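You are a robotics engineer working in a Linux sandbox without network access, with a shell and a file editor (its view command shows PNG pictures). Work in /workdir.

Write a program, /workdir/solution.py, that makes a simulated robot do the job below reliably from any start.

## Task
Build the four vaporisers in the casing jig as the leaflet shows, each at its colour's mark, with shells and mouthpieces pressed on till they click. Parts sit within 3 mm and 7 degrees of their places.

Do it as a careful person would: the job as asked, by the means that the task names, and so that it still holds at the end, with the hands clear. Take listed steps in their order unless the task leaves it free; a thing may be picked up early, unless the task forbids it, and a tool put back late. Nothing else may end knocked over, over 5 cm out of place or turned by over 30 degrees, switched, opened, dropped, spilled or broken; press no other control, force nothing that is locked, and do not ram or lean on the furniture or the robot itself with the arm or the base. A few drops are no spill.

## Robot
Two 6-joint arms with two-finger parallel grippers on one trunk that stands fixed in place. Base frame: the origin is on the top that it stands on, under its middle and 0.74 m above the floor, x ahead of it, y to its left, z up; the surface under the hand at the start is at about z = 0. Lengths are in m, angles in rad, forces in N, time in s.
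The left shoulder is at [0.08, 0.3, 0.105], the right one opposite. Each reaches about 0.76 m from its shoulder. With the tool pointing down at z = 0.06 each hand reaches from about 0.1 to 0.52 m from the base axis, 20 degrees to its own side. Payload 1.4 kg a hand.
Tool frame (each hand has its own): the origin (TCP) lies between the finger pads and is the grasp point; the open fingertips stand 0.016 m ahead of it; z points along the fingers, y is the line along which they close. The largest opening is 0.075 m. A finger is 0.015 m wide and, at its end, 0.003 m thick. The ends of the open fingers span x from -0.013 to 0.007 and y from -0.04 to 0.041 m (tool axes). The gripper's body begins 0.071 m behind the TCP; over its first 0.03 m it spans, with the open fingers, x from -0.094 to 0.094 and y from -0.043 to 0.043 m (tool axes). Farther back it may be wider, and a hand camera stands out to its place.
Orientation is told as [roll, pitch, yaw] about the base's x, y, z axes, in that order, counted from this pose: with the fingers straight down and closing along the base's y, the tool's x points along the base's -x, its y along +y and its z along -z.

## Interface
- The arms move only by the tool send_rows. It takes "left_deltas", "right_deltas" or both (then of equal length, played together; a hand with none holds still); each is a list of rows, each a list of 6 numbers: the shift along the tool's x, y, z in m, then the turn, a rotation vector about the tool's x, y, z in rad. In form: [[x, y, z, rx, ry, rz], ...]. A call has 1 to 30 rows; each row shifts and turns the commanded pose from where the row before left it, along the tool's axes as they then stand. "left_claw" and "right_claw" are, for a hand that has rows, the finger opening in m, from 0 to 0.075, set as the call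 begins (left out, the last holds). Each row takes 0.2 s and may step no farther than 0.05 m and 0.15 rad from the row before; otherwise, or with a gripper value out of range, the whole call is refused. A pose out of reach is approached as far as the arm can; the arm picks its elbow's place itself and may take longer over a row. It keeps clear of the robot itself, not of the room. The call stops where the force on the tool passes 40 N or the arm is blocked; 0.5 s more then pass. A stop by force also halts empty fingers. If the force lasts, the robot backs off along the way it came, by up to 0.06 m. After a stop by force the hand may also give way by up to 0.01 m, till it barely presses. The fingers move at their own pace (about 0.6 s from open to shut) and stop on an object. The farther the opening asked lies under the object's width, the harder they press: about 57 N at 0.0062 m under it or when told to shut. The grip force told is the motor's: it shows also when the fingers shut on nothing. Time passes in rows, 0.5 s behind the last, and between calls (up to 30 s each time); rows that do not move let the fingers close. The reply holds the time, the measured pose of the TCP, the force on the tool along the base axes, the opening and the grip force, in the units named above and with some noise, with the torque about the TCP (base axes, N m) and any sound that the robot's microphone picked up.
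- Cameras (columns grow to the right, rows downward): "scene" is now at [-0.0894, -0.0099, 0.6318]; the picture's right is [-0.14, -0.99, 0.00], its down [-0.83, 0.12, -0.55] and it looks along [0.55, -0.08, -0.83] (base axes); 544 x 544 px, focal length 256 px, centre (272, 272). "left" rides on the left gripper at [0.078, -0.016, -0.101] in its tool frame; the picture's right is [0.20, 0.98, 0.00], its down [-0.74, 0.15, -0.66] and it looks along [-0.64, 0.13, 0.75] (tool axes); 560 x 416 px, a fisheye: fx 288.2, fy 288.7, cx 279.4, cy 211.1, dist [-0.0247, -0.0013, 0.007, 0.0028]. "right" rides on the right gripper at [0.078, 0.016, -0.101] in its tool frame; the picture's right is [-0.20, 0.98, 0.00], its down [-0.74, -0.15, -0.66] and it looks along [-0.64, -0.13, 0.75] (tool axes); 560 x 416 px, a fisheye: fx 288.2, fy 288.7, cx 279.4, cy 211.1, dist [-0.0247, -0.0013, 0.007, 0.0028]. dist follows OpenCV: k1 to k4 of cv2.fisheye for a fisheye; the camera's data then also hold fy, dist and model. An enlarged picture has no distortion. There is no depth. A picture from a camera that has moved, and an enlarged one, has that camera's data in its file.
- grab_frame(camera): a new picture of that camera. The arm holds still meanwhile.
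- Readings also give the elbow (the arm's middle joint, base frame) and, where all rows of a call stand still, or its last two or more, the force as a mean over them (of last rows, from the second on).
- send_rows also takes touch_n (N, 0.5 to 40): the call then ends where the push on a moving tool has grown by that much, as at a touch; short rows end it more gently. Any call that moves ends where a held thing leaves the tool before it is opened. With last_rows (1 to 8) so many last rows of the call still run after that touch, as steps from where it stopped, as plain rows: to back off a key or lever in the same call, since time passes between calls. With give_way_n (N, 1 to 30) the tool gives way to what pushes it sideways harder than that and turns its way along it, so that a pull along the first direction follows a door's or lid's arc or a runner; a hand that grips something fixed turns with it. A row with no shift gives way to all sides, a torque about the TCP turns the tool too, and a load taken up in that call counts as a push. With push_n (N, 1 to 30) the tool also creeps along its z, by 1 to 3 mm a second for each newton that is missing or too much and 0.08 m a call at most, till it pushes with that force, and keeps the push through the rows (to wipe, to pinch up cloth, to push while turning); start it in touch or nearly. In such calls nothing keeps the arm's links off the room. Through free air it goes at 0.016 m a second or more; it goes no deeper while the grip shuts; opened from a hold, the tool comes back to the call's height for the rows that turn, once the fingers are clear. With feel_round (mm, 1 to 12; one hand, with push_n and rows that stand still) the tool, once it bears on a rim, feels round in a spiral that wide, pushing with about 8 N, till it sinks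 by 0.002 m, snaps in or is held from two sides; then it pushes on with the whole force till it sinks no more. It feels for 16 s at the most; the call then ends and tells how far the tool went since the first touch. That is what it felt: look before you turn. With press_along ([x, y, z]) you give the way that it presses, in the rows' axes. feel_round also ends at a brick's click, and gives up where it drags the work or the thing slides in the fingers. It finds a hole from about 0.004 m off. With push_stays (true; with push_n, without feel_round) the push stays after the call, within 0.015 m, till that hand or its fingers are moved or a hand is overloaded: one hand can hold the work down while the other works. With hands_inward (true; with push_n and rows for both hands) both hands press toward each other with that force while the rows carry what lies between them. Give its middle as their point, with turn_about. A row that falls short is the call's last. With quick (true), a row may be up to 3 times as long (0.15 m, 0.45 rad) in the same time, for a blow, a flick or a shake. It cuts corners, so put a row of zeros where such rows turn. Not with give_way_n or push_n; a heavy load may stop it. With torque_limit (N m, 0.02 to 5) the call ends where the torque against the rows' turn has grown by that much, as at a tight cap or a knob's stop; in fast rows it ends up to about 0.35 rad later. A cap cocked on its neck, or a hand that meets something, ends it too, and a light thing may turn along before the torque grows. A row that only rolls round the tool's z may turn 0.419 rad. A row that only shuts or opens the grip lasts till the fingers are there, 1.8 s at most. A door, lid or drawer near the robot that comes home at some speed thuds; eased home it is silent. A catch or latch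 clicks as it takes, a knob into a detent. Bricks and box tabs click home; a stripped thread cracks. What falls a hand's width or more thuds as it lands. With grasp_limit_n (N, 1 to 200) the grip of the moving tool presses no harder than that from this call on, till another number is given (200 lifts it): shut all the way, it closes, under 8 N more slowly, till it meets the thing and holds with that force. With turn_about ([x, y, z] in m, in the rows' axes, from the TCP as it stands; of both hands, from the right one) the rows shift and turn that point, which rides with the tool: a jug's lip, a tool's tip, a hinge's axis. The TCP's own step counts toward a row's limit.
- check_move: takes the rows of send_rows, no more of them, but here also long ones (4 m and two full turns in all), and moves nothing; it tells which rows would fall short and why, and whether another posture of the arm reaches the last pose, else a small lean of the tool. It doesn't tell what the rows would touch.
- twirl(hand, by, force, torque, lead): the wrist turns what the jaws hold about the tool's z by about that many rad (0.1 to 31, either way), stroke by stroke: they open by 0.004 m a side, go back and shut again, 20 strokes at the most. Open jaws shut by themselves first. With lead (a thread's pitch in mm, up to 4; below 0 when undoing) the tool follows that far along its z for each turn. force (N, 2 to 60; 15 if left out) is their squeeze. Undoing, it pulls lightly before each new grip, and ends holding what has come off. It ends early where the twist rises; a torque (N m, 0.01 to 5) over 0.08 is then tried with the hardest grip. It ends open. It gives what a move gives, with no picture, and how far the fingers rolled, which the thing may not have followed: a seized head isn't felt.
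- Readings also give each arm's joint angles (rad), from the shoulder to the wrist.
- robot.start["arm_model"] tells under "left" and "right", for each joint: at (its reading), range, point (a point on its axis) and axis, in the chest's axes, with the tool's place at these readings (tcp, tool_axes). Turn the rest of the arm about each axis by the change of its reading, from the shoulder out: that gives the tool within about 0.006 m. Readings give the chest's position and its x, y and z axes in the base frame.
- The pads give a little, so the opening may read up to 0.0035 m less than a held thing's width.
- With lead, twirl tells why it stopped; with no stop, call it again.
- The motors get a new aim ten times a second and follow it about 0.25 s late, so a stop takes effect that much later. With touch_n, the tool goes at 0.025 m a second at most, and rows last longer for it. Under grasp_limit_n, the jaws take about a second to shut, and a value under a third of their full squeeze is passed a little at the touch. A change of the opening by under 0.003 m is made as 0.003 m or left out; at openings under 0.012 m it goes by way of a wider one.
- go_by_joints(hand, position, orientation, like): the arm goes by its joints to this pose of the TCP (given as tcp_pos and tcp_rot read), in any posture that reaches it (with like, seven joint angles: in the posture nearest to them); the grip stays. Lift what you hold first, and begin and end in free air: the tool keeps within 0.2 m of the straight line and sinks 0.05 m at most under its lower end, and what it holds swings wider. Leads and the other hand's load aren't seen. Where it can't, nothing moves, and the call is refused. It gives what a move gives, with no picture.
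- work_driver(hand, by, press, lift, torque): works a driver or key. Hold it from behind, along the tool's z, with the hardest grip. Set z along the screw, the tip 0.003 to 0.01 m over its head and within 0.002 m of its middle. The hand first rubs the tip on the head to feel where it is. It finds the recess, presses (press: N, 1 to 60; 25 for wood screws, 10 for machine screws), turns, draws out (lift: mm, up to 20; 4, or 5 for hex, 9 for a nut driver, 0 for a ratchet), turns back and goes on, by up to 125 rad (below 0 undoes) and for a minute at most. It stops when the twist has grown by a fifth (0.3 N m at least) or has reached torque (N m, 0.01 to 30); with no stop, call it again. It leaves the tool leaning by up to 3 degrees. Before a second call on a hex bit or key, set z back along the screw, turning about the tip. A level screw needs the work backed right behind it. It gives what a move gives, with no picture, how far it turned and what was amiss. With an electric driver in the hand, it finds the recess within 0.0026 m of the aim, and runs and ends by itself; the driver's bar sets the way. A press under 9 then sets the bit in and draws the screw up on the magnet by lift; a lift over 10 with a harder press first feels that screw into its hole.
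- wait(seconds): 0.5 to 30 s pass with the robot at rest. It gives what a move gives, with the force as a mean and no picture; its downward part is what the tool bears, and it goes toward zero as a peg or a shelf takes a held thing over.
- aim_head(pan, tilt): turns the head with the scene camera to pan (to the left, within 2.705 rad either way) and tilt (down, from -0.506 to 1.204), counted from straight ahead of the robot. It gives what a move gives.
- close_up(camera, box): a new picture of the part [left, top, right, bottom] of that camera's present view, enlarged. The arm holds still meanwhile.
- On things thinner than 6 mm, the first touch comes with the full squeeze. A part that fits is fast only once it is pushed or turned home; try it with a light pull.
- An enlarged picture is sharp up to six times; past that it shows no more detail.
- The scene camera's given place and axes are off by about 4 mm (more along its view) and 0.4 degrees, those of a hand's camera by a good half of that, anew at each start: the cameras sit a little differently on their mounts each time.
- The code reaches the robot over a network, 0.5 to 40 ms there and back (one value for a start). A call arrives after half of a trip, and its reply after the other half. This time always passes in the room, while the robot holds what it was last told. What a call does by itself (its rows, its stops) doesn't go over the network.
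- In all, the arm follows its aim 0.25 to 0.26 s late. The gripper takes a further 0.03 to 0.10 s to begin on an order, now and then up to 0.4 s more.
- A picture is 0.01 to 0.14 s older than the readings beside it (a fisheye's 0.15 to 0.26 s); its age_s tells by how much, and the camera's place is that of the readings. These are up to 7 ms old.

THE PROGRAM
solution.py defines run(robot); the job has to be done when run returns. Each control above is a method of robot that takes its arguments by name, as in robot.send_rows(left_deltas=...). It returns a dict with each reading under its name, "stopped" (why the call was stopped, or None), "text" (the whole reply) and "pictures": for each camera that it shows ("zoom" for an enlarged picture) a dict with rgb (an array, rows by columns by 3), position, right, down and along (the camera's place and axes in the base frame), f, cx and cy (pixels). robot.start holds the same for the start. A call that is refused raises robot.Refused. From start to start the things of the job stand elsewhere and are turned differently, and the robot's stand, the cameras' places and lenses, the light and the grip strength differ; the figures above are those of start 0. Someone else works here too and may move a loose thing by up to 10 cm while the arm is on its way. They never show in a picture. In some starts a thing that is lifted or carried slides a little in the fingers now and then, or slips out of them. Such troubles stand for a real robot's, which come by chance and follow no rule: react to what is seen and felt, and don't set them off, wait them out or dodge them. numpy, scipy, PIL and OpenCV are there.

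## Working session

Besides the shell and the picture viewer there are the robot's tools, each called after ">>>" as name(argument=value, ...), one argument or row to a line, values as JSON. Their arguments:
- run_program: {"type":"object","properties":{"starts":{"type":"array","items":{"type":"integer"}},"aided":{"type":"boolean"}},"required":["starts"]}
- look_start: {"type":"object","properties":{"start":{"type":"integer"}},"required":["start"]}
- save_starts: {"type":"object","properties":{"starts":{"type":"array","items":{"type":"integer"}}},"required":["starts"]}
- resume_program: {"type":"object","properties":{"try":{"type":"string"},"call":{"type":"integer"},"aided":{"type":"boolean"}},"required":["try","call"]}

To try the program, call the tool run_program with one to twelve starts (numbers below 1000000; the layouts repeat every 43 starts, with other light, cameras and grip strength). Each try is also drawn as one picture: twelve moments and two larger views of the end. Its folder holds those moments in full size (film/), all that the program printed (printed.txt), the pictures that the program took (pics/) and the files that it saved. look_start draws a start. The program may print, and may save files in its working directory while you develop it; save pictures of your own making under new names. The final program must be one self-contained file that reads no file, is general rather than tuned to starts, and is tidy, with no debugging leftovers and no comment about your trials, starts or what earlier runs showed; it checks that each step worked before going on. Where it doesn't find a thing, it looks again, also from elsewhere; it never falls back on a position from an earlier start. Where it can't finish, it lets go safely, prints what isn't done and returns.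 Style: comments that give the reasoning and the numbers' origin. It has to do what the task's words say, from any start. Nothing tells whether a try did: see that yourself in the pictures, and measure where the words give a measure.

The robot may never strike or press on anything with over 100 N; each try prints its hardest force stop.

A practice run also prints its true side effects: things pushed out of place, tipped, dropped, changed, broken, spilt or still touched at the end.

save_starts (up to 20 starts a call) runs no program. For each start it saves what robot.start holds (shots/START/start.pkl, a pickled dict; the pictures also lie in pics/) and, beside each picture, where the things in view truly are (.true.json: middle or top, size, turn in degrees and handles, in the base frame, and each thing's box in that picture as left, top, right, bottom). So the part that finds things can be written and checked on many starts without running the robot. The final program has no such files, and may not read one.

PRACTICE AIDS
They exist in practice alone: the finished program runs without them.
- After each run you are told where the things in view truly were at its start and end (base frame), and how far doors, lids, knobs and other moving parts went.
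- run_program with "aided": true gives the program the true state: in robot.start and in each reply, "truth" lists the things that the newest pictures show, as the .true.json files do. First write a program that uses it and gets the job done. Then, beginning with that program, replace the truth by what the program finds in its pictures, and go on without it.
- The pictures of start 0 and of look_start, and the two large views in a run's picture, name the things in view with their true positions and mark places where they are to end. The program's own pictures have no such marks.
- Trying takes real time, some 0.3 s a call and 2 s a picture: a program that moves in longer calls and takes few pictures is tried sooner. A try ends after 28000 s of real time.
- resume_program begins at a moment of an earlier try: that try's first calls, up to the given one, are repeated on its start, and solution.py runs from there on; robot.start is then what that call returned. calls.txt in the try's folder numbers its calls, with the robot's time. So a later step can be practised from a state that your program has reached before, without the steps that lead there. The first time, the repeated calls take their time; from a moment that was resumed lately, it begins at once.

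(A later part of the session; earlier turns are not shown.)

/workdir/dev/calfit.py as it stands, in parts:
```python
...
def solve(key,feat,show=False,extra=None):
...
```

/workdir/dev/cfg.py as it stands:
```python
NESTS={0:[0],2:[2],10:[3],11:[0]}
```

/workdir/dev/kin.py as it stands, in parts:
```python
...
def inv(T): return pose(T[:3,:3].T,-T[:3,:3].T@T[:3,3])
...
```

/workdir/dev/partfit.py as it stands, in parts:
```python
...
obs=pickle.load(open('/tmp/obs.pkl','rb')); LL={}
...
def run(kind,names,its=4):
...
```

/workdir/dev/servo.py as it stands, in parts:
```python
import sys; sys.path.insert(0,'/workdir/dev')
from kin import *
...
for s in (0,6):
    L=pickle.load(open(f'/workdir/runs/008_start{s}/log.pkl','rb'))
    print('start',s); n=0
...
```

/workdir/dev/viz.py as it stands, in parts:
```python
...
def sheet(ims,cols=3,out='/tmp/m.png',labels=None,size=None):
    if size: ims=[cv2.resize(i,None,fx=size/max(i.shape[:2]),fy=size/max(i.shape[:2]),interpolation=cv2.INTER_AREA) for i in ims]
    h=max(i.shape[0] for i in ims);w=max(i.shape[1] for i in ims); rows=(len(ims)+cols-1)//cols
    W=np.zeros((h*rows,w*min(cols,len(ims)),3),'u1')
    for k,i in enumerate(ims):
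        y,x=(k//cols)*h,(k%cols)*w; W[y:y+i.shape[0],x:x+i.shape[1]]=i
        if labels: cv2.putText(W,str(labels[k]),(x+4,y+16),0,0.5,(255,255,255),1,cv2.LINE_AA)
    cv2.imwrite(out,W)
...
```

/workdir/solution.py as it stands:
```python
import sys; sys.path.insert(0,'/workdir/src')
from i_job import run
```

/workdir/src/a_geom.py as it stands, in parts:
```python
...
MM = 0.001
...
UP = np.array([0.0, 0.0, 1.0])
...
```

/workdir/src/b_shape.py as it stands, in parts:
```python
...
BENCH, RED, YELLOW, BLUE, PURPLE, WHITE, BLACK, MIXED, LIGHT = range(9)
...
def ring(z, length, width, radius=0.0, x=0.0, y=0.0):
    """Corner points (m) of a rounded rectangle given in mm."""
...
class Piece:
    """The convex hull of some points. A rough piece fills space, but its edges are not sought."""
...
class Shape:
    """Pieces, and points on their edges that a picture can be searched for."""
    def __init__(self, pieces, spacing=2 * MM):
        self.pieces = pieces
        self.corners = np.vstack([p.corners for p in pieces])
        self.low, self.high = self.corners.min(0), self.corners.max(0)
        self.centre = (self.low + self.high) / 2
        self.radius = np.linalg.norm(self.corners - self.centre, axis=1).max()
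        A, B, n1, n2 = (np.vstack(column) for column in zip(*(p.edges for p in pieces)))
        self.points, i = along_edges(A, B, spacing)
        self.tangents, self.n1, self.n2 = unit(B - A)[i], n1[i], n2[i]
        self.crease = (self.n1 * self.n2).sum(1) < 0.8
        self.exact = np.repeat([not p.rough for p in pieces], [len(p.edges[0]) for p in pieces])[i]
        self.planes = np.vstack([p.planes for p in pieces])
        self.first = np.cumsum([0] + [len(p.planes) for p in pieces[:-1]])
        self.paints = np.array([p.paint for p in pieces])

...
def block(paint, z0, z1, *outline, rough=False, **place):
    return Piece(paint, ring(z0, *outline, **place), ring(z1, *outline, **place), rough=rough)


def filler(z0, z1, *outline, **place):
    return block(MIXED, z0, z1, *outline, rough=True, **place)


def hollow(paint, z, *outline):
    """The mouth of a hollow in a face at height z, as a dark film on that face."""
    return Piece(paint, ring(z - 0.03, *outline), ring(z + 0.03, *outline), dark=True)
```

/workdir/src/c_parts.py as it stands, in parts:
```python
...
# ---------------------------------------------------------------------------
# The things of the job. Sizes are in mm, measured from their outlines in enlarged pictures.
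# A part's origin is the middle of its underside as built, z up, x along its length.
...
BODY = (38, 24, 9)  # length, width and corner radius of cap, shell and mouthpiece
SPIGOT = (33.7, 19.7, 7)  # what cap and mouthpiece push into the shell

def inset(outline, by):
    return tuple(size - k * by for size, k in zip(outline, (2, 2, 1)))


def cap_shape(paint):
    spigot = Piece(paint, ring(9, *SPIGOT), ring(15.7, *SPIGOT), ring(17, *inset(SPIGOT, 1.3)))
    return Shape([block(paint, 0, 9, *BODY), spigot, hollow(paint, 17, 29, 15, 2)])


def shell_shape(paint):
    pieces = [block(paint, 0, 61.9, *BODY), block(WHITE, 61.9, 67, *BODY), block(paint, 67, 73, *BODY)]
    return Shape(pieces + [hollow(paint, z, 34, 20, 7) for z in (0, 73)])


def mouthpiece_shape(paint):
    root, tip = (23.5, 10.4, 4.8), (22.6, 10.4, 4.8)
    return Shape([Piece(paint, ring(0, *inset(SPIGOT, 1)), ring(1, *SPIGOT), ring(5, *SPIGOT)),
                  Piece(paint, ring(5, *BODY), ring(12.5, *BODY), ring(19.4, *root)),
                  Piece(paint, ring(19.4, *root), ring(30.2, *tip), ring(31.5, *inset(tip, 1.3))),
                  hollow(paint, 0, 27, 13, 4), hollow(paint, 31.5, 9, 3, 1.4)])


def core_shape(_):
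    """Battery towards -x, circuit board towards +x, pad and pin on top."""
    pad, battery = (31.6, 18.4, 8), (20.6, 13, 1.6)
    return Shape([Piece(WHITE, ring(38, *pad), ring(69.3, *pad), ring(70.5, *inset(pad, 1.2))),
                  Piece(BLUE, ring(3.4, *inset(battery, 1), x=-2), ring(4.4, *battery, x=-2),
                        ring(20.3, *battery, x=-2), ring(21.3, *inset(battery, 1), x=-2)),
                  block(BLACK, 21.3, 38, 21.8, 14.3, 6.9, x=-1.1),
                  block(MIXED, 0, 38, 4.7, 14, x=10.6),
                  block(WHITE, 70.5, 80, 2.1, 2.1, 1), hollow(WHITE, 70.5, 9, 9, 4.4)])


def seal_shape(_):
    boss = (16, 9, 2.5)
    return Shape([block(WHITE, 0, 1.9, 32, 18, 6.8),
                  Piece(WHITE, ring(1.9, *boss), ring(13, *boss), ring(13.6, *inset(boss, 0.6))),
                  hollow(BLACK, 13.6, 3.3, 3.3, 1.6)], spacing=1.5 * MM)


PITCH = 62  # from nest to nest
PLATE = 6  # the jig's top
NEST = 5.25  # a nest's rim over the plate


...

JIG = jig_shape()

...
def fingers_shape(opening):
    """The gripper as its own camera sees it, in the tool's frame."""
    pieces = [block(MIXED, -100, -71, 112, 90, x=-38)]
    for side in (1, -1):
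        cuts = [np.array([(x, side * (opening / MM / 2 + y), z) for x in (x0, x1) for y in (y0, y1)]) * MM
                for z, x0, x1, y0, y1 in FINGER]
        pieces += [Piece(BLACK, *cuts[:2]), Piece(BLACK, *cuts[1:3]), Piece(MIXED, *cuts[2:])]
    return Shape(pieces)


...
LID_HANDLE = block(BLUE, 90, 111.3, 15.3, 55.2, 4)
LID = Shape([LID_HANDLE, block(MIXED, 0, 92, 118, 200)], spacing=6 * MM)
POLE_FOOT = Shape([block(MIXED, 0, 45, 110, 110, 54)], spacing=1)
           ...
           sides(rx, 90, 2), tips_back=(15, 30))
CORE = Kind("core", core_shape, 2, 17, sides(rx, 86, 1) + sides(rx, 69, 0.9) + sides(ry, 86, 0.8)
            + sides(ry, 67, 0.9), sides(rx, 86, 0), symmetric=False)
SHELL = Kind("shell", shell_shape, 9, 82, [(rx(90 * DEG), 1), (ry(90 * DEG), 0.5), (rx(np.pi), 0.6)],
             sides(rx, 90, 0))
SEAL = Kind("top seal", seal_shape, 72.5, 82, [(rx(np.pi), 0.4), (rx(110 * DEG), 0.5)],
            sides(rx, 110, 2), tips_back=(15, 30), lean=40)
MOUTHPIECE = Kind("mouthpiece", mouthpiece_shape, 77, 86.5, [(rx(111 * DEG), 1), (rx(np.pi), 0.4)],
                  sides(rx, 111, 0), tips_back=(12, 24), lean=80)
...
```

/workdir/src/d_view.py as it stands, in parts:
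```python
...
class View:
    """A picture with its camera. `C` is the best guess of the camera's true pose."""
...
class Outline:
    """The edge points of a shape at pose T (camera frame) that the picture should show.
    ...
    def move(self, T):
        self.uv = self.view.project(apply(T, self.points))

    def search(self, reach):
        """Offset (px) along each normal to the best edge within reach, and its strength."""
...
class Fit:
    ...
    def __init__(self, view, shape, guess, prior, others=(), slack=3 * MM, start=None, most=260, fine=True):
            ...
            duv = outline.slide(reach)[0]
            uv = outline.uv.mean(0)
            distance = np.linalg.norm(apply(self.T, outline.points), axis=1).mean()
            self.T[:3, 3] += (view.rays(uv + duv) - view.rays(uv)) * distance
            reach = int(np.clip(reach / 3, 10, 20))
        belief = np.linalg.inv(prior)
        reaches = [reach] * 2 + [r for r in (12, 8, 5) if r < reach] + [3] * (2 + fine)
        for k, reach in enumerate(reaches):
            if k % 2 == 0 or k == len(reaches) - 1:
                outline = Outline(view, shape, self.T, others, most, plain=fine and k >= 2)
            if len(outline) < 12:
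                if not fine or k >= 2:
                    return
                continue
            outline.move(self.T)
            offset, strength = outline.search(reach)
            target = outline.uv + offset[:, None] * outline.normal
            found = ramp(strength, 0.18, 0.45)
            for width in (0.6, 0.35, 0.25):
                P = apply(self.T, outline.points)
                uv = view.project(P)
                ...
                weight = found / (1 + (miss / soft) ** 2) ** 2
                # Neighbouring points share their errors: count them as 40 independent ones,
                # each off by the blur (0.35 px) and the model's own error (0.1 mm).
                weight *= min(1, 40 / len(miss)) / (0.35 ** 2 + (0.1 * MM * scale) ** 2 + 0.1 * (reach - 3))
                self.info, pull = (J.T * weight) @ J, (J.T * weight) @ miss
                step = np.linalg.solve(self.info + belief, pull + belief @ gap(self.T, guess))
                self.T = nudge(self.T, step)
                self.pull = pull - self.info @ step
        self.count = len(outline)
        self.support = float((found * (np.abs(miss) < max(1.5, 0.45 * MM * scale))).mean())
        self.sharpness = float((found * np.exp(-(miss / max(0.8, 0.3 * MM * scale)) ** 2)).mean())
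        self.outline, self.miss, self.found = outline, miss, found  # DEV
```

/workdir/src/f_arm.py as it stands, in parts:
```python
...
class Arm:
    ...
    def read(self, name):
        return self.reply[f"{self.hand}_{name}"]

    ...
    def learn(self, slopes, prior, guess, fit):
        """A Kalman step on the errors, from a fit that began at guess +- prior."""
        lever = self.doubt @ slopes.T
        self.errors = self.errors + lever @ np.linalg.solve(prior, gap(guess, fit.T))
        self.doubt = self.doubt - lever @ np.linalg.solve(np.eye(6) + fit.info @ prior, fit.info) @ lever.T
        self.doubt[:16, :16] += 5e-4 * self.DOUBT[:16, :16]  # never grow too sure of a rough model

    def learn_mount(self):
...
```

View /tmp/m.png

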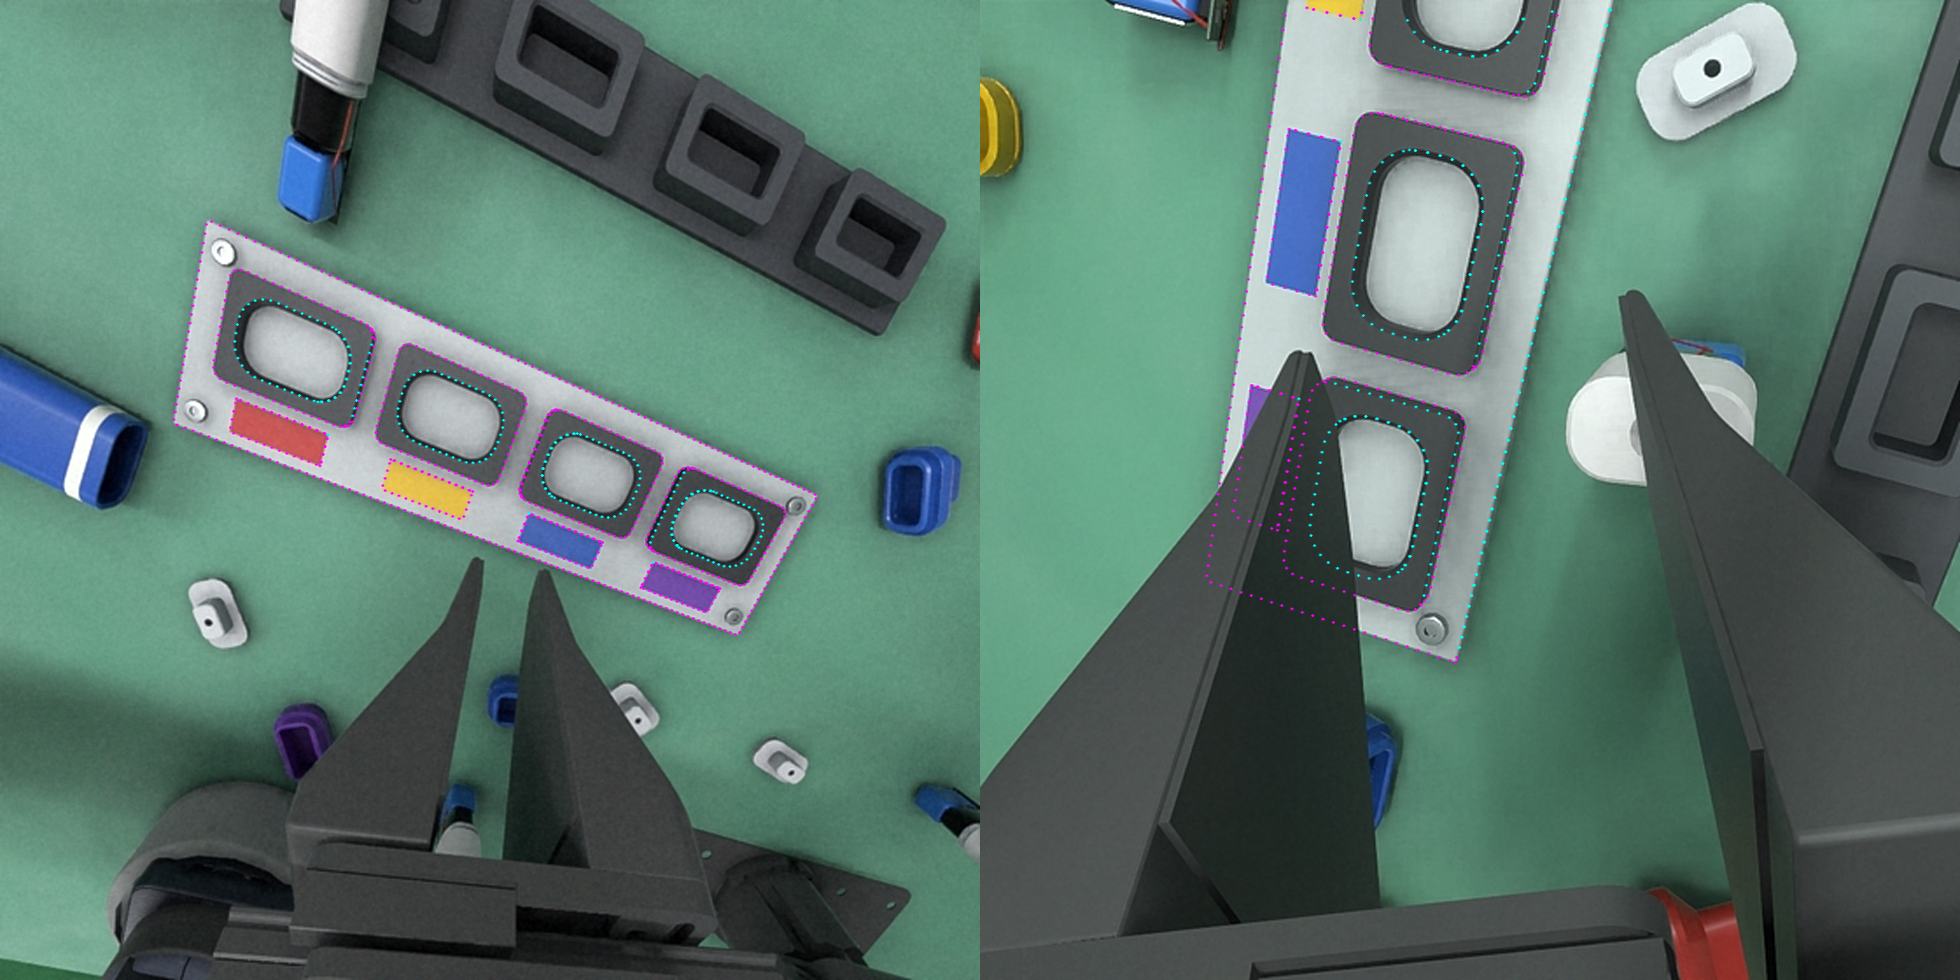

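```bash
cd /workdir && export OMP_NUM_THREADS=1 OPENBLAS_NUM_THREADS=1 && mkdir -p hist && cat > dev/ed.py <<'E'
def sub(f,a,b):
    f=f if '/' in f else '/workdir/src/'+f+'.py'
    s=open(f).read(); assert s.count(a)==1,(f,a[:80],s.count(a)); open(f,'w').write(s.replace(a,b))
def cut(f,a,b,new):
    """replace from the start of a up to (not including) b"""
    f=f if '/' in f else '/workdir/src/'+f+'.py'
    s=open(f).read(); assert s.count(a)==1,(f,a[:80],s.count(a)); i=s.index(a); j=s.index(b,i+1) if b else len(s); open(f,'w').write(s[:i]+new+s[j:])
E
python3 - <<'E'
import sys; sys.path.insert(0,'dev')
from ed import *
cut('b_shape','def hollow(',None,'''def hollow(paint, z, *outline, facing=1, deep=0.0):
    """The mouth of a hollow in a face at height z: a dark film, with its edge `deep` down a chamfer."""
    piece = Piece(paint, ring(z - 0.03, *outline), ring(z + 0.03, *outline), dark=True)
    edge = ring(z - facing * deep, *outline)
    normal = np.tile(facing * UP, (len(edge), 1))
    piece.edges = edge, np.roll(edge, 1, 0), normal, normal
    return piece
''')
sub('b_shape',"self.crease = (self.n1 * self.n2).sum(1) < 0.8","self.crease = np.abs((self.n1 * self.n2).sum(1) - 0.9) > 0.0999")
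sub('d_view',"most, plain=fine and k >= 2)","most, plain)")
sub('d_view',"            if k % 2 == 0 or k == len(reaches) - 1:\n","            plain = fine and k >= 2 and reach <= max(5, MM * scale)  # else any edge nearby would do\n            if k % 2 == 0 or k == len(reaches) - 1 or plain > outline.plain:\n")
sub('d_view',"                if not fine or k >= 2:\n","                if plain or not fine:\n")
E
cat > dev/models.py <<'E'
import sys; sys.path.insert(0,'/workdir/src')
from b_shape import *
CAP_P=dict(r=9.,h=9.,sl=33.7,sw=19.7,sr=7.,c=1.3,cz=1.3,H=17.,hl=28.2,hw=13.4,hr=2.)
def make_cap(p=CAP_P,paint=RED):
    c=p['c']
    sp=Piece(paint,ring(p['h'],p['sl'],p['sw'],p['sr']),ring(p['H']-p['cz'],p['sl'],p['sw'],p['sr']),ring(p['H'],p['sl']-2*c,p['sw']-2*c,p['sr']-c))
    return Shape([block(paint,0,p['h'],38,24,p['r']),sp,hollow(paint,p['H'],p['hl'],p['hw'],p['hr'])])
SHELL_P=dict(r=9.,b0=61.9,b1=67.,H=73.,hl=34.,hw=20.,d=1.)
def make_shell(p=SHELL_P,paint=RED):
    o=(38,24,p['r']); h=(p['hl'],p['hw'],7)
    return Shape([block(paint,0,p['b0'],*o),block(WHITE,p['b0'],p['b1'],*o),block(paint,p['b1'],p['H'],*o),hollow(paint,p['H'],*h,deep=p['d']),hollow(paint,0,*h,facing=-1,deep=p['d'])])
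SEAL_P=dict(r=6.8,t=1.9,bl=16.,bw=9.,br=2.5,H=13.6,c=0.6,L=32.,W=18.,hole=3.3)
def make_seal(p=SEAL_P):
    c=p['c']
    return Shape([block(WHITE,0,p['t'],p['L'],p['W'],p['r']),Piece(WHITE,ring(p['t'],p['bl'],p['bw'],p['br']),ring(p['H']-c,p['bl'],p['bw'],p['br']),ring(p['H'],p['bl']-2*c,p['bw']-2*c,p['br']-c)),hollow(BLACK,p['H'],p['hole'],p['hole'],p['hole']/2-.05)],spacing=1.5*MM)
MOUTH_P=dict(r=9.,sl=33.7,sw=19.7,sr=7.,c=1.3,z1=5.,z2=12.5,z3=19.4,nl=23.5,nw=10.4,nr=4.8,H=31.5,nc=1.3,tl=22.6,tw=10.4,hl=26.,hw=13.,ol=9.,ow=3.)
def make_mouth(p=MOUTH_P,paint=RED):
    c=p['c'];n=p['nc']
    return Shape([Piece(paint,ring(0,p['sl']-2*c,p['sw']-2*c,p['sr']-c),ring(c,p['sl'],p['sw'],p['sr']),ring(p['z1'],p['sl'],p['sw'],p['sr'])),
      Piece(paint,ring(p['z1'],38,24,p['r']),ring(p['z2'],38,24,p['r']),ring(p['z3'],p['nl'],p['nw'],p['nr'])),
      Piece(paint,ring(p['z3'],p['nl'],p['nw'],p['nr']),ring(p['H']-n,p['tl'],p['tw'],p['nr']),ring(p['H'],p['tl']-2*n,p['tw']-2*n,p['nr']-n)),
      hollow(paint,0,p['hl'],p['hw'],4,facing=-1),hollow(paint,p['H'],p['ol'],p['ow'],1.2)])
CORE_P=dict(r=8.,zr=38.,z1=70.5,c=1.2,L=31.6,W=18.4,bx0=-12.3,bx1=8.3,bw=13.,bz0=3.4,bz1=21.3,bc=1.,px=12.5,py0=-6.2,py1=6.2,pz=0.,H=80.,pin=2.1,rec=9.)
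def make_core(p=CORE_P):
    c=p['c'];b=p['bc'];bl=p['bx1']-p['bx0'];bx=(p['bx0']+p['bx1'])/2
    return Shape([Piece(WHITE,ring(p['zr'],p['L'],p['W'],p['r']),ring(p['z1']-c,p['L'],p['W'],p['r']),ring(p['z1'],p['L']-2*c,p['W']-2*c,p['r']-c)),
      Piece(BLUE,ring(p['bz0'],bl-2*b,p['bw']-2*b,.6,x=bx),ring(p['bz0']+b,bl,p['bw'],1.6,x=bx),ring(p['bz1']-b,bl,p['bw'],1.6,x=bx),ring(p['bz1'],bl-2*b,p['bw']-2*b,.6,x=bx)),
      filler(p['bz1'],p['zr'],21.8,13,6,x=-1.1),
      block(BLACK,p['pz'],p['zr'],1,p['py1']-p['py0'],x=p['px']-.5,y=(p['py0']+p['py1'])/2),
      block(WHITE,p['z1'],p['H'],p['pin'],p['pin'],p['pin']/2-.05),hollow(WHITE,p['z1'],p['rec'],p['rec'],p['rec']/2-.05)])
MAKE=dict(cap=make_cap,shell=make_shell,seal=make_seal,mouthpiece=make_mouth,core=make_core)
PAR=dict(cap=CAP_P,shell=SHELL_P,seal=SEAL_P,mouthpiece=MOUTH_P,core=CORE_P)
E
python3 - <<'E'
import sys; sys.path.insert(0,'dev')
from partfit import *
import partfit
partfit.obs[:]=[o for o in obs if o['support']>.55]
ims=[]
for k,skip in (('core','H'),('cap',''),('seal','L'),('mouthpiece',''),('shell','')):
    p,i=run(k,[n for n in PAR[k] if n!=skip]); ims+=i[1::max(1,len(i)//10)][:10] if k=='core' else i[:5]
sheet(ims,6,size=330)
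E
```

```text
support 0.627 rms mm 0.177 24
support 0.65 rms mm 0.173 24
support 0.658 rms mm 0.168 24
support 0.671 rms mm 0.164 24
{'r': (7.95, 0.09), 'zr': (37.98, 0.07), 'z1': (70.52, 0.05), 'c': (0.89, 0.04), 'L': (31.47, 0.09), 'W': (18.36, 0.06), 'bx0': (-12.35, 0.06), 'bx1': (8.99, 0.07), 'bw': (13.1, 0.06), 'bz0': (3.37, 0.1), 'bz1': (21.56, 0.08), 'bc': (1.07, 0.03), 'px': (12.71, 0.06), 'py0': (-6.07, 0.05), 'py1': (6.05, 0.05), 'pz': (-0.05, 0.13), 'pin': (2.3, 0.06), 'rec': (9.21, 0.07)}
support 0.638 rms mm 0.168 4
support 0.654 rms mm 0.162 4
support 0.653 rms mm 0.16 4
support 0.666 rms mm 0.159 4
{'r': (8.99, 0.16), 'h': (9.77, 0.16), 'sl': (33.66, 0.14), 'sw': (19.37, 0.1), 'sr': (6.85, 0.17), 'c': (1.57, 0.07), 'cz': (1.1, 0.11), 'H': (17.21, 0.18), 'hl': (28.43, 0.14), 'hw': (13.51, 0.1), 'hr': (1.79, 0.25)}
support 0.655 rms mm 0.129 5
support 0.687 rms mm 0.104 5
support 0.69 rms mm 0.102 5
support 0.69 rms mm 0.103 5
{'r': (6.63, 0.09), 't': (2.11, 0.11), 'bl': (15.87, 0.17), 'bw': (9.4, 0.1), 'br': (2.86, 0.22), 'H': (13.15, 0.54), 'c': (0.45, 0.07), 'W': (18.29, 0.07), 'hole': (3.3, 0.05)}
support 0.731 rms mm 0.139 8
support 0.768 rms mm 0.126 8
support 0.782 rms mm 0.117 8
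support 0.784 rms mm 0.113 8
{'r': (8.88, 0.12), 'sl': (33.82, 0.1), 'sw': (19.61, 0.08), 'sr': (7.08, 0.11), 'c': (1.08, 0.04), 'z1': (4.95, 0.04), 'z2': (12.74, 0.07), 'z3': (19.29, 0.07), 'nl': (23.57, 0.13), 'nw': (11.11, 0.13), 'nr': (5.05, 0.14), 'H': (31.56, 0.09), 'nc': (1.45, 0.05), 'tl': (22.83, 0.1), 'tw': (10.52, 0.09), 'hl': (25.62, 0.22), 'hw': (15.19, 0.14), 'ol': (8.09, 0.18), 'ow': (2.83, 0.14)}
support 0.87 rms mm 0.123 6
support 0.891 rms mm 0.106 6
support 0.876 rms mm 0.109 6
support 0.881 rms mm 0.11 6
{'r': (9.18, 0.09), 'b0': (61.95, 0.08), 'b1': (67.18, 0.08), 'H': (73.36, 0.08), 'hl': (33.86, 0.13), 'hw': (19.74, 0.08), 'd': (0.78, 0.08)}
```

View /tmp/m.png

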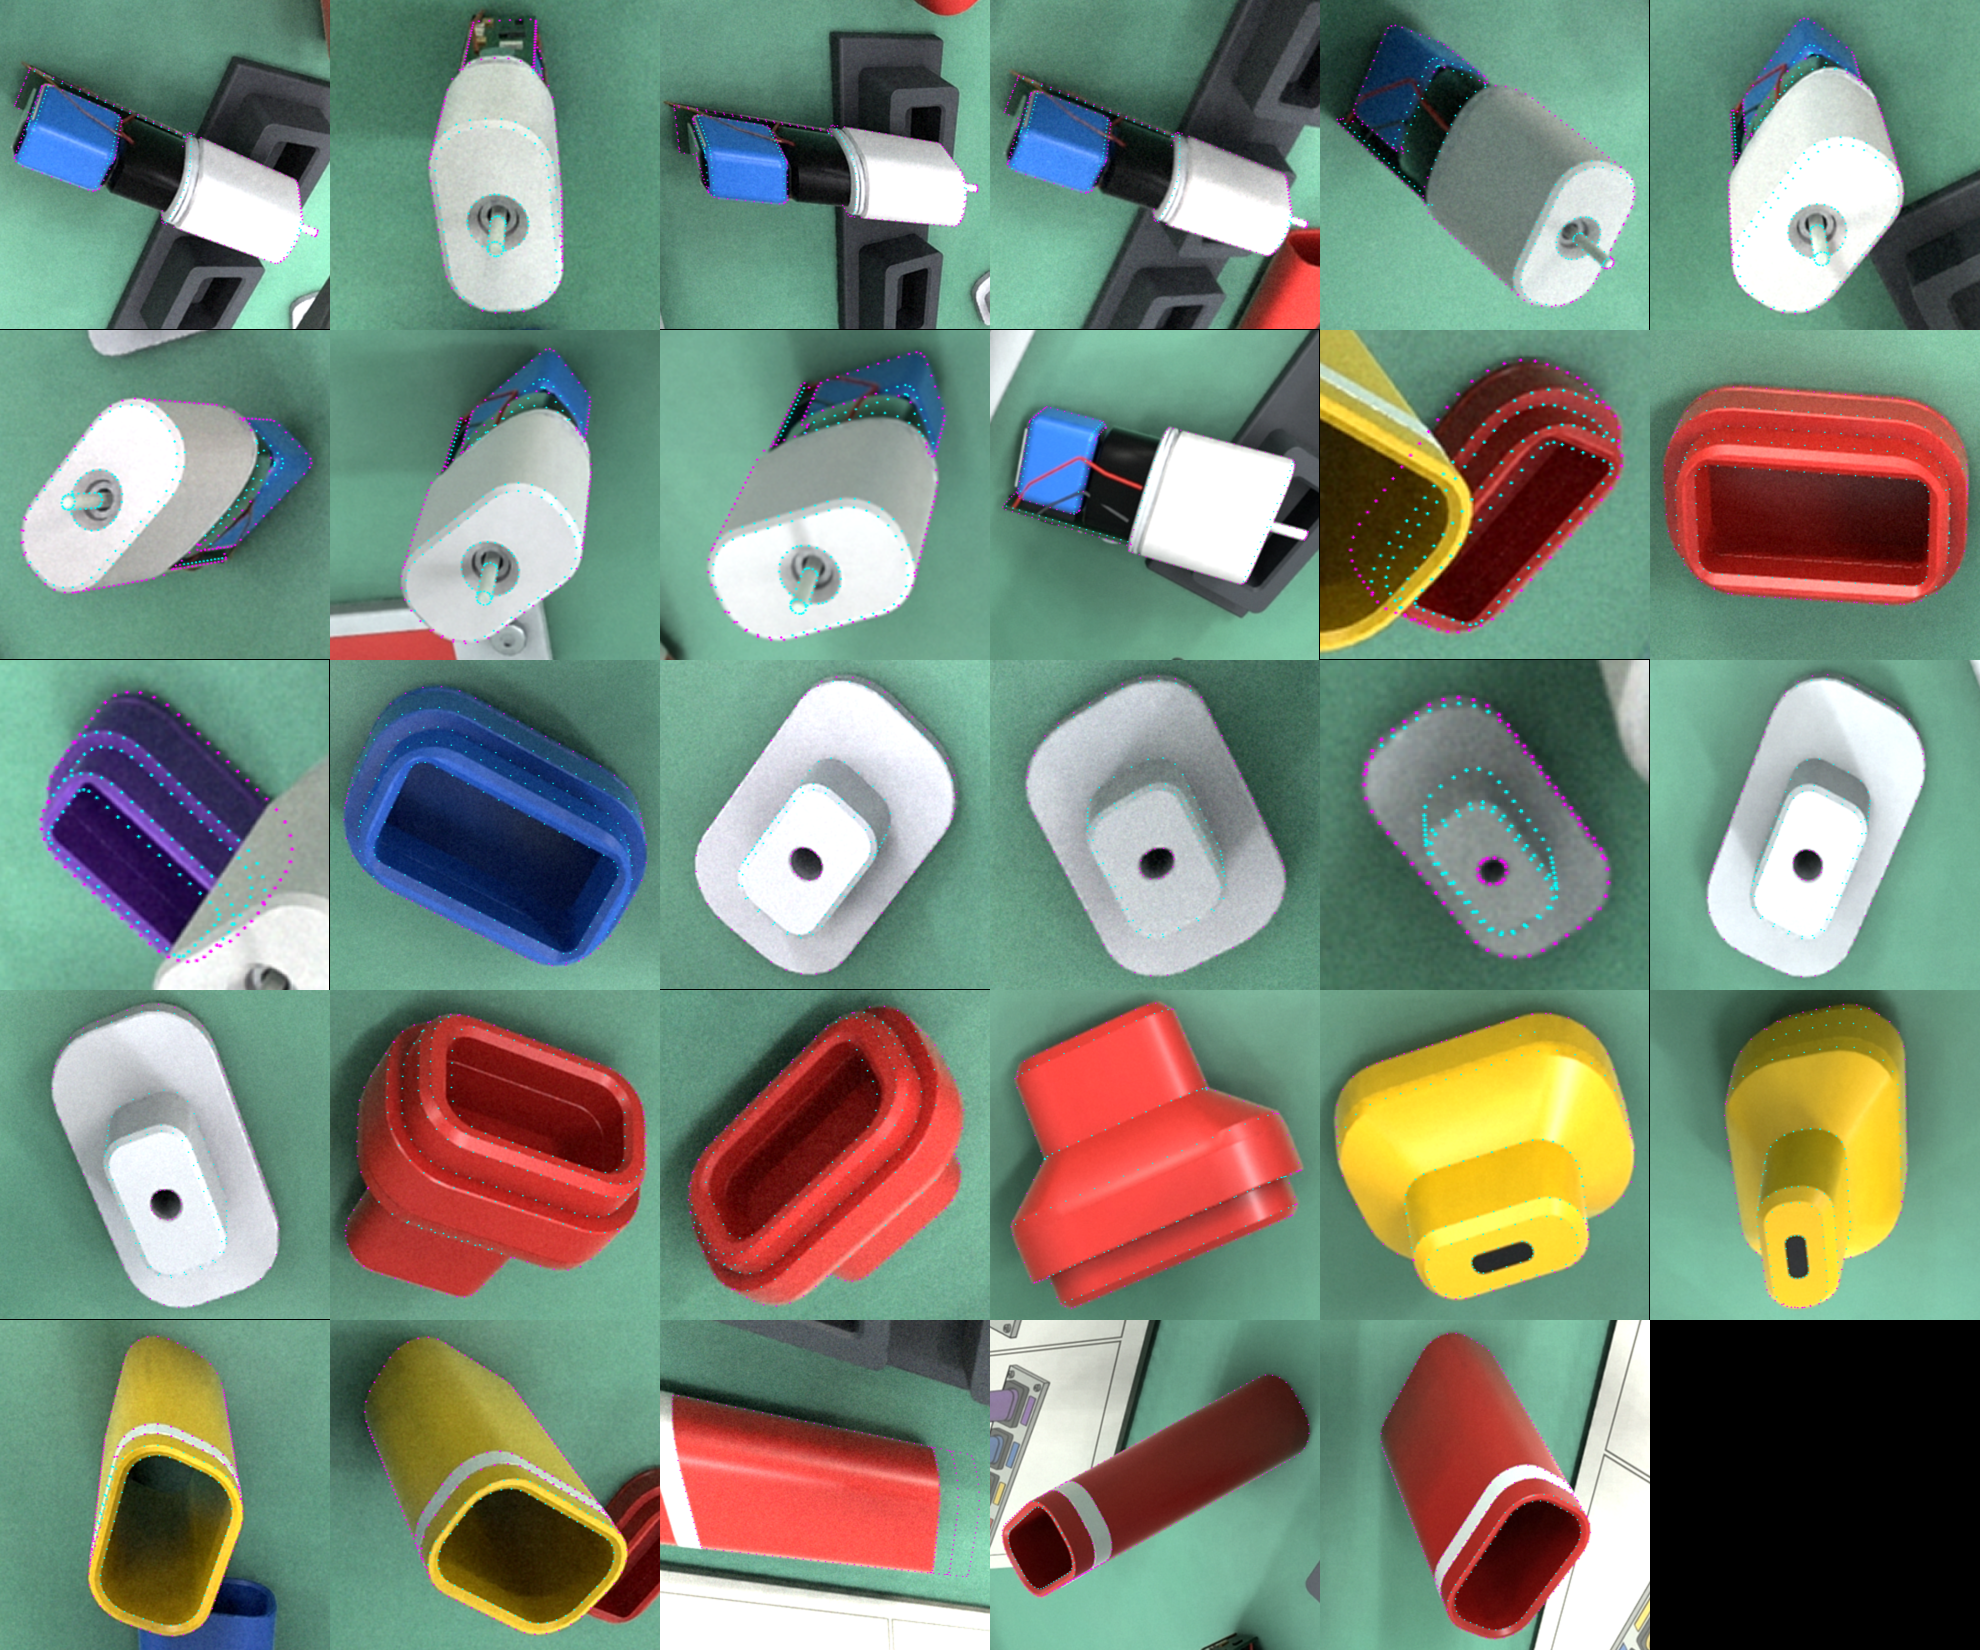

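```bash
cd /workdir && export OMP_NUM_THREADS=1 OPENBLAS_NUM_THREADS=1 && python3 - <<'E'
import sys; sys.path.insert(0,'dev')
from ed import *
cut('c_parts','def cap_shape','JIG = jig_shape()','''def cap_shape(paint):
    spigot = Piece(paint, ring(10, *SPIGOT), ring(16, *SPIGOT), ring(17.2, *inset(SPIGOT, 1.5)))
    return Shape([block(paint, 0, 10, *BODY), spigot, hollow(paint, 17.2, 28.4, 13.5, 1.8)])


def shell_shape(paint):
    return Shape([block(paint, 0, 61.9, *BODY), block(WHITE, 61.9, 67.1, *BODY), block(paint, 67.1, 73.2, *BODY),
                  hollow(paint, 73.2, 33.9, 19.8, 7, deep=0.8), hollow(paint, 0, 33.9, 19.8, 7, facing=-1, deep=0.8)])


def mouthpiece_shape(paint):
    root, tip = (23.6, 11.1, 5), (22.8, 10.5, 5)
    return Shape([Piece(paint, ring(0, *inset(SPIGOT, 1.1)), ring(1.1, *SPIGOT), ring(5, *SPIGOT)),
                  Piece(paint, ring(5, *BODY), ring(12.7, *BODY), ring(19.3, *root)),
                  Piece(paint, ring(19.3, *root), ring(30.1, *tip), ring(31.5, *inset(tip, 1.4))),
                  hollow(paint, 0, 26, 13, 4, facing=-1), hollow(BLACK, 31.5, 8.1, 2.8, 1.3)])


def core_shape(_):
    """Battery towards -x, circuit board towards +x, pad and pin on top. The cell between
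    battery and pad mirrors whatever is near, so it has no paint."""
    pad, battery = (31.5, 18.4, 8), (21.3, 13.1, 1.6)
    return Shape([Piece(WHITE, ring(38, *pad), ring(69.6, *pad), ring(70.5, *inset(pad, 0.9))),
                  Piece(BLUE, ring(3.4, *inset(battery, 1), x=-1.7), ring(4.4, *battery, x=-1.7),
                        ring(20.5, *battery, x=-1.7), ring(21.5, *inset(battery, 1), x=-1.7)),
                  filler(21.5, 38, 21.8, 13, 6, x=-1.1), block(BLACK, 0, 38, 1, 12.1, x=12.2),
                  block(WHITE, 70.5, 80, 2.3, 2.3, 1.1), hollow(WHITE, 70.5, 9.2, 9.2, 4.5)])


def seal_shape(_):
    boss = (15.9, 9.4, 2.9)
    return Shape([block(WHITE, 0, 2.1, 32, 18.3, 6.6),
                  Piece(WHITE, ring(2.1, *boss), ring(13.1, *boss), ring(13.6, *inset(boss, 0.5))),
                  hollow(BLACK, 13.6, 3.3, 3.3, 1.6)], spacing=1.5 * MM)


PITCH = 62  # from nest to nest
PLATE = 6  # the jig's top
NEST = 5.9  # a nest's rim over the plate


def jig_shape():
    """x runs from the red to the purple nest, y away from the marks; z = 0 is the bench.
    The plate's sides mirror the mat, so only its top has edges."""
    pieces = [block(WHITE, PLATE - 0.1, PLATE, 263.2, 71.5, y=-6.05), filler(0, PLATE - 0.1, 263.2, 71.5, y=-6.05)]
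    for k, colour in enumerate(COLOURS):
        x = (k - 1.5) * PITCH
        pieces += [block(BLACK, PLATE, PLATE + NEST, 52.1, 38.05, 4.3, x=x),
                   filler(PLATE + NEST, PLATE + NEST + 0.05, 41, 27, 10, x=x),
                   block(colour, PLATE - 0.1, PLATE + 0.05, 36, 12.9, x=x, y=-30.5)]
    return Shape(pieces, spacing=3 * MM)


''')
sub('c_parts',"SPIGOT = (33.7, 19.7, 7)","SPIGOT = (33.7, 19.5, 7)")
sub('c_parts',"pieces = [block(MIXED, -100, -71, 112, 90, x=-38)]","pieces = [filler(-100, -71, 112, 90, x=-38)]")
sub('c_parts',"Piece(MIXED, *cuts[2:])]","Piece(MIXED, *cuts[2:], rough=True)]")
sub('c_parts',"block(MIXED, 0, 92, 118, 200)]","filler(0, 92, 118, 200)]")
sub('c_parts','"core", core_shape, 2, 17,','"core", core_shape, 2, 17.2,')
sub('c_parts','shell_shape, 9, 82','shell_shape, 10, 82')
sub('c_parts','seal_shape, 72.5, 82','seal_shape, 72.5, 83.2')
sub('c_parts','mouthpiece_shape, 77, 86.5','mouthpiece_shape, 78.2, 86.5')
sub('d_view','''        self.count = len(outline)
        self.support = float((found * (np.abs(miss) < max(1.5, 0.45 * MM * scale))).mean())
        self.sharpness = float((found * np.exp(-(miss / max(0.8, 0.3 * MM * scale)) ** 2)).mean())
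''','''        self.count = len(outline)
        share = np.where(outline.sign == 0, 0.15, 1)  # a crease shows only in some lights
        self.support = float(np.average(found * (np.abs(miss) < max(1.5, 0.45 * MM * scale)), weights=share))
        self.sharpness = float(np.average(found * np.exp(-(miss / max(0.8, 0.3 * MM * scale)) ** 2), weights=share))
''')
sub('f_arm',"self.doubt = self.doubt - lever @ np.linalg.solve(np.eye(6) + fit.info @ prior, fit.info) @ lever.T\n","self.doubt = self.doubt - lever @ np.linalg.solve(np.eye(6) + fit.info @ prior, fit.info) @ lever.T\n        self.doubt = (self.doubt + self.doubt.T) / 2\n")
E
cat > src/devlog.py <<'E'
"""Development logging; not part of the solution."""
import os, pickle, time, re, sys, io
import numpy as np, cv2
np.set_printoptions(precision=2, suppress=True, linewidth=200)
ON=False; n=0; clock=0.0; T0=time.time(); file=None; CFG={}; calls=0; ROBOT=None
class OverTime(BaseException): pass
class Proxy:
    def __init__(s,robot): s._r=robot; s.start=robot.start; s.Refused=robot.Refused
    def __getattr__(s,name):
        f=getattr(s._r,name)
        def call(**k):
            global calls,clock
            if time.time()-T0>CFG['LIMIT']: raise OverTime()
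            r=f(**k); calls+=1; clock=r.get('clock',clock); s.last=r
            return r
        return call
def begin(robot):
    global ON,file,ROBOT
    ON=True; file=open('dev.txt','w'); os.makedirs('fits',exist_ok=True)
    exec(open('/workdir/dev/cfg.py').read(),CFG); ROBOT=Proxy(robot); return ROBOT
def say(*a):
    if ON: print('%4.0f %4.0f'%(clock,time.time()-T0),*a,file=file,flush=True)
def reply(arm):
    for l in arm.reply['text'].split('\n'):
        if not re.match(r'(left|right)[_ ](tcp|ft|mean|gripper|grasp|joint|elbow)|clock|chest|head|stops so far',l): say('   !',l[:260])
    if ON: pickle.dump((calls,arm.hand,arm.aim,{k:v for k,v in arm.reply.items() if k not in('pictures','truth')}),open('replies.pkl','ab'))
def six(d): return '(%s)mm (%s)deg'%(' '.join('%.1f'%(x*1e3) for x in d[:3]),' '.join('%.1f'%np.degrees(x) for x in d[3:]))
def registry():
    import c_parts as c
    R={k:getattr(c,k) for k in dir(c) if isinstance(getattr(c,k),(c.Shape,c.Kind))}
    for k,kind in list(R.items()):
        if isinstance(kind,c.Kind): R.update({f'{k}.{p}':s for p,s in kind.shapes.items()})
    return R
def _view(pic,gains,C):
    from d_view import View
    return View(pic,gains,C)
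def dump(obj,path):
    import c_parts as c, d_view
    names={id(v):k for k,v in registry().items()}
    class P(pickle.Pickler):
        def persistent_id(s,o):
            if id(o) in names: return names[id(o)]
            if isinstance(o,Proxy): return 'ROBOT'
            if isinstance(o,c.Shape) and hasattr(o,'opening'): return 'fingers %r'%o.opening
        def reducer_override(s,o):
            if isinstance(o,d_view.View): return _view,(*o.made_of,o.C)
            if isinstance(o,d_view.Outline): return int,()
            return NotImplemented
    with open(path,'wb') as f: P(f).dump(obj)
def load(path):
    import c_parts as c
    R=registry()
    class U(pickle.Unpickler):
        def persistent_load(s,k): return ROBOT if k=='ROBOT' else c.fingers_shape(float(k.split()[1].replace('np.float64(','').strip(')'))) if k.startswith('fingers') else R[k]
    return U(open(path,'rb')).load()
def checkpoint(tag,*state):
    if ON and CFG.get('CHECK',1): dump(state,'ck%04d.pkl'%calls); say('   CK',calls,tag)
def resume():
    global calls
    calls=int(re.search(r'ck(\d+)',CFG['RESUME']).group(1)); return load('/workdir/runs/'+CFG['RESUME'])
def picture(view): return np.ascontiguousarray(np.clip(view.image*125,0,255).astype('u1')[...,::-1])
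def overlay(im,fits):
    for f in fits:
        if hasattr(f,'outline') and f.count:
            f.outline.move(f.T)
            for (u,v),m,g in zip(f.outline.uv,f.miss,f.found):
                cv2.circle(im,(int(u*16),int(v*16)),14,(255,0,255) if g>.5 and abs(m)<2 else (0,255,255),-1,cv2.LINE_AA,4)
    return im
def fit(view,fits,tag):
    global n
    if not ON: return
    fits=fits if isinstance(fits,(list,tuple)) else [fits]
    im=overlay(picture(view),fits)
    n+=1; cv2.putText(im,'%d %s %.0fs'%(n,tag,clock),(4,16),0,0.5,(255,255,255),1,cv2.LINE_AA)
    cv2.imwrite('fits/%03d.jpg'%n,im,[1,88])
    dump((tag,view,fits),'fits/%03d.pkl'%n)
    say('   #%d'%n,tag,' '.join('sup %.2f n %d'%(f.support,f.count) for f in fits))
def scene(view,parts,*more):
    if not ON: return
    global n
    from d_view import Outline,inv
    im=picture(view)
    for p in parts:
        if p.T is not None:
            for u,v in Outline(view,p.shape,inv(view.C)@p.T,most=60).uv: cv2.circle(im,(int(u*16),int(v*16)),14,(255,0,255),-1,cv2.LINE_AA,4)
    n+=1; cv2.imwrite('fits/%03d.jpg'%n,im,[1,88]); dump(('scene',view,parts,*more),'fits/%03d.pkl'%n)
    say('   #%d scene; missing'%n,[p.name for p in parts if p.T is None])
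def start_number(): return int(re.search(r'start(\d+)',os.getcwd()).group(1))
def choose(job): return [job.nests[k] for k in CFG.get('NESTS',{}).get(start_number(),range(4))]
def truth(name=''):
    """aided runs: what the newest pictures show"""
    return [(t['name'],t['centre'],t.get('tilt'),t.get('yaw')) for t in ROBOT.last.get('truth') or [] if name in t['name']]
E
cat > dev/stub.py <<'E'
import sys; sys.path[:0]=['/workdir/src','/workdir/dev']
import traceback, devlog as dev, i_job
def run(robot):
    robot=dev.begin(robot)
    try:
        if dev.CFG.get('RESUME'): __import__(dev.CFG['EXPERIMENT']).run(*dev.resume())
        elif dev.CFG.get('EXPERIMENT'): __import__(dev.CFG['EXPERIMENT']).run(robot)
        else: i_job.run(robot)
    except dev.OverTime: dev.say('OVER TIME'); print('over time')
    except Exception: dev.say(traceback.format_exc()); print(traceback.format_exc()[-600:])
E
cp dev/stub.py solution.py
python3 - <<'E'
import sys; sys.path.insert(0,'/workdir/dev')
from ed import *
sub('c_parts','''rough=True)]
    return Shape(pieces)
''','''rough=True)]
    shape = Shape(pieces); shape.opening = float(opening); return shape  # DEV
    return Shape(pieces)
''')
E
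sed -n 1,39p dev/dettest.py; cat dev/servo.py
```

```text
import sys; sys.path.insert(0,'/workdir/dev')
from scn import *
import kin
def arm_things(q=[0,-0.45,1.3,0.9,0,0]):
    out=[]
    for h in ('left','right'):
        k=kin.Kin(h); F=k.frames(np.array(q,float))
        out.append(Thing('base',Shape([block(MIXED,0,135,80,84,20,x=8)],spacing=1),shift(*k.base[:2],0)))
        out.append(Thing('upper',Shape([block(MIXED,10,300,85,85,15)],spacing=1),F[1]))
    out.append(Thing('pole',Shape([block(MIXED,0,40,108,108,53)],spacing=1),shift(0.004,0,0)))
    return out
def detect(s):
    v,J,F,L=scene(s); t0=time.time()
    flat=[Thing('jig',JIG,J),Thing('rack',RACK,locate(v,RACK,J@shift(0,0.114),spread([15,15,.5],[.1,.1,4]),slack=30*MM).world),
      Thing('leaflet',LEAFLET,J@shift(0,0.22))]+[Thing('plate',Shape([block(BLACK,0,3,72,204)],spacing=1),shift(0.06,y)) for y in (-.3,.3)]
    def zone(P):
        x,y,_=apply(inv(J),P); return -0.37<x<0.52 and y<(0.225 if abs(x)<0.21 else 0.4) and P[0]>-0.05
    S=Search(v,flat,arm_things(),zone,0.75); parts=new_parts(); found=S.run(parts)
    return v,J,L,S,parts,time.time()-t0
if __name__=='__main__':
  out={}
  for s in [int(a) for a in sys.argv[1:]]:
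    v,J,L,S,parts,dt=detect(s)
    truth={}
    for p in L:
        for o in p['truth'] or []: truth[tuple(o['centre'])]=o
    print('start',s,'found',sum(p.T is not None for p in parts),'truth',len(truth),'time %.1f'%dt,'missing',[p.name for p in parts if p.T is None])
    D=[];used=set()
    for c,o in truth.items():
        cand=[p for p in parts if p.T is not None and o['name'].endswith(p.name)]
        if not cand: print('   no',o['name'],c); continue
        p=min(cand,key=lambda p:norm(p.middle-c)); D.append((o,p,p.middle-c)); used.add(p)
    off=np.median([d[2] for d in D],0)
    for o,p,d in D:
        tilt=np.arccos(np.clip(p.T[2,2],-1,1))/DEG; yaw=np.arctan2(p.T[1,0],p.T[0,0])/DEG; dy=wrap(yaw-o['yaw'],180 if p.kind.symmetric else 360)
        if norm(d-off)>5*MM or abs(tilt-o['tilt'])>7 or abs(dy)>8: print('   ',o['name'],o['centre'],((d-off)/MM).round(1),'tilt',o['tilt'],round(tilt),'dyaw',round(dy))
    print('    off',(off/MM).round(1))
    im=show(v,[(p.shape,inv(v.C)@p.T) for p in parts if p.T is not None]); cv2.imwrite(f'/tmp/det{s}.png',im)
    pickle.dump(dict(J=J,rack=S.flat[1].T,parts=[p.T for p in parts]),open(f'/tmp/lay{s}.pkl','wb'))
import sys; sys.path.insert(0,'/workdir/dev')
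from kin import *
import pickle
np.set_printoptions(precision=2,suppress=True,linewidth=200)
k=Kin('right')
for s in (0,6):
    L=pickle.load(open(f'/workdir/runs/008_start{s}/log.pkl','rb'))
    print('start',s); n=0
    for i,e in enumerate(L):
        T=tool_pose(e['r'],'right'); C=e['cmd']; q=k.from_read(e['r']['right_joint angles']); qc=k.ik(C)
        if e['tag']=='touch': break
        if e['tag']=='long' and i>12: continue
        if e['tag']=='press' and abs(e['r']['right_ft_force'][2])<2.5: continue
        prev=L[i-1]['cmd'] if i else C
        print(e['tag'],((C[:3,3]-prev[:3,3])*1e3).round(0),'lag',((T[:3,3]-C[:3,3])*1e3).round(1),'q',((k.ik(T)-qc)*57.3).round(2),np.array(e['r'].get('right_mean force',e['r']['right_ft_force'])).round(0))
```

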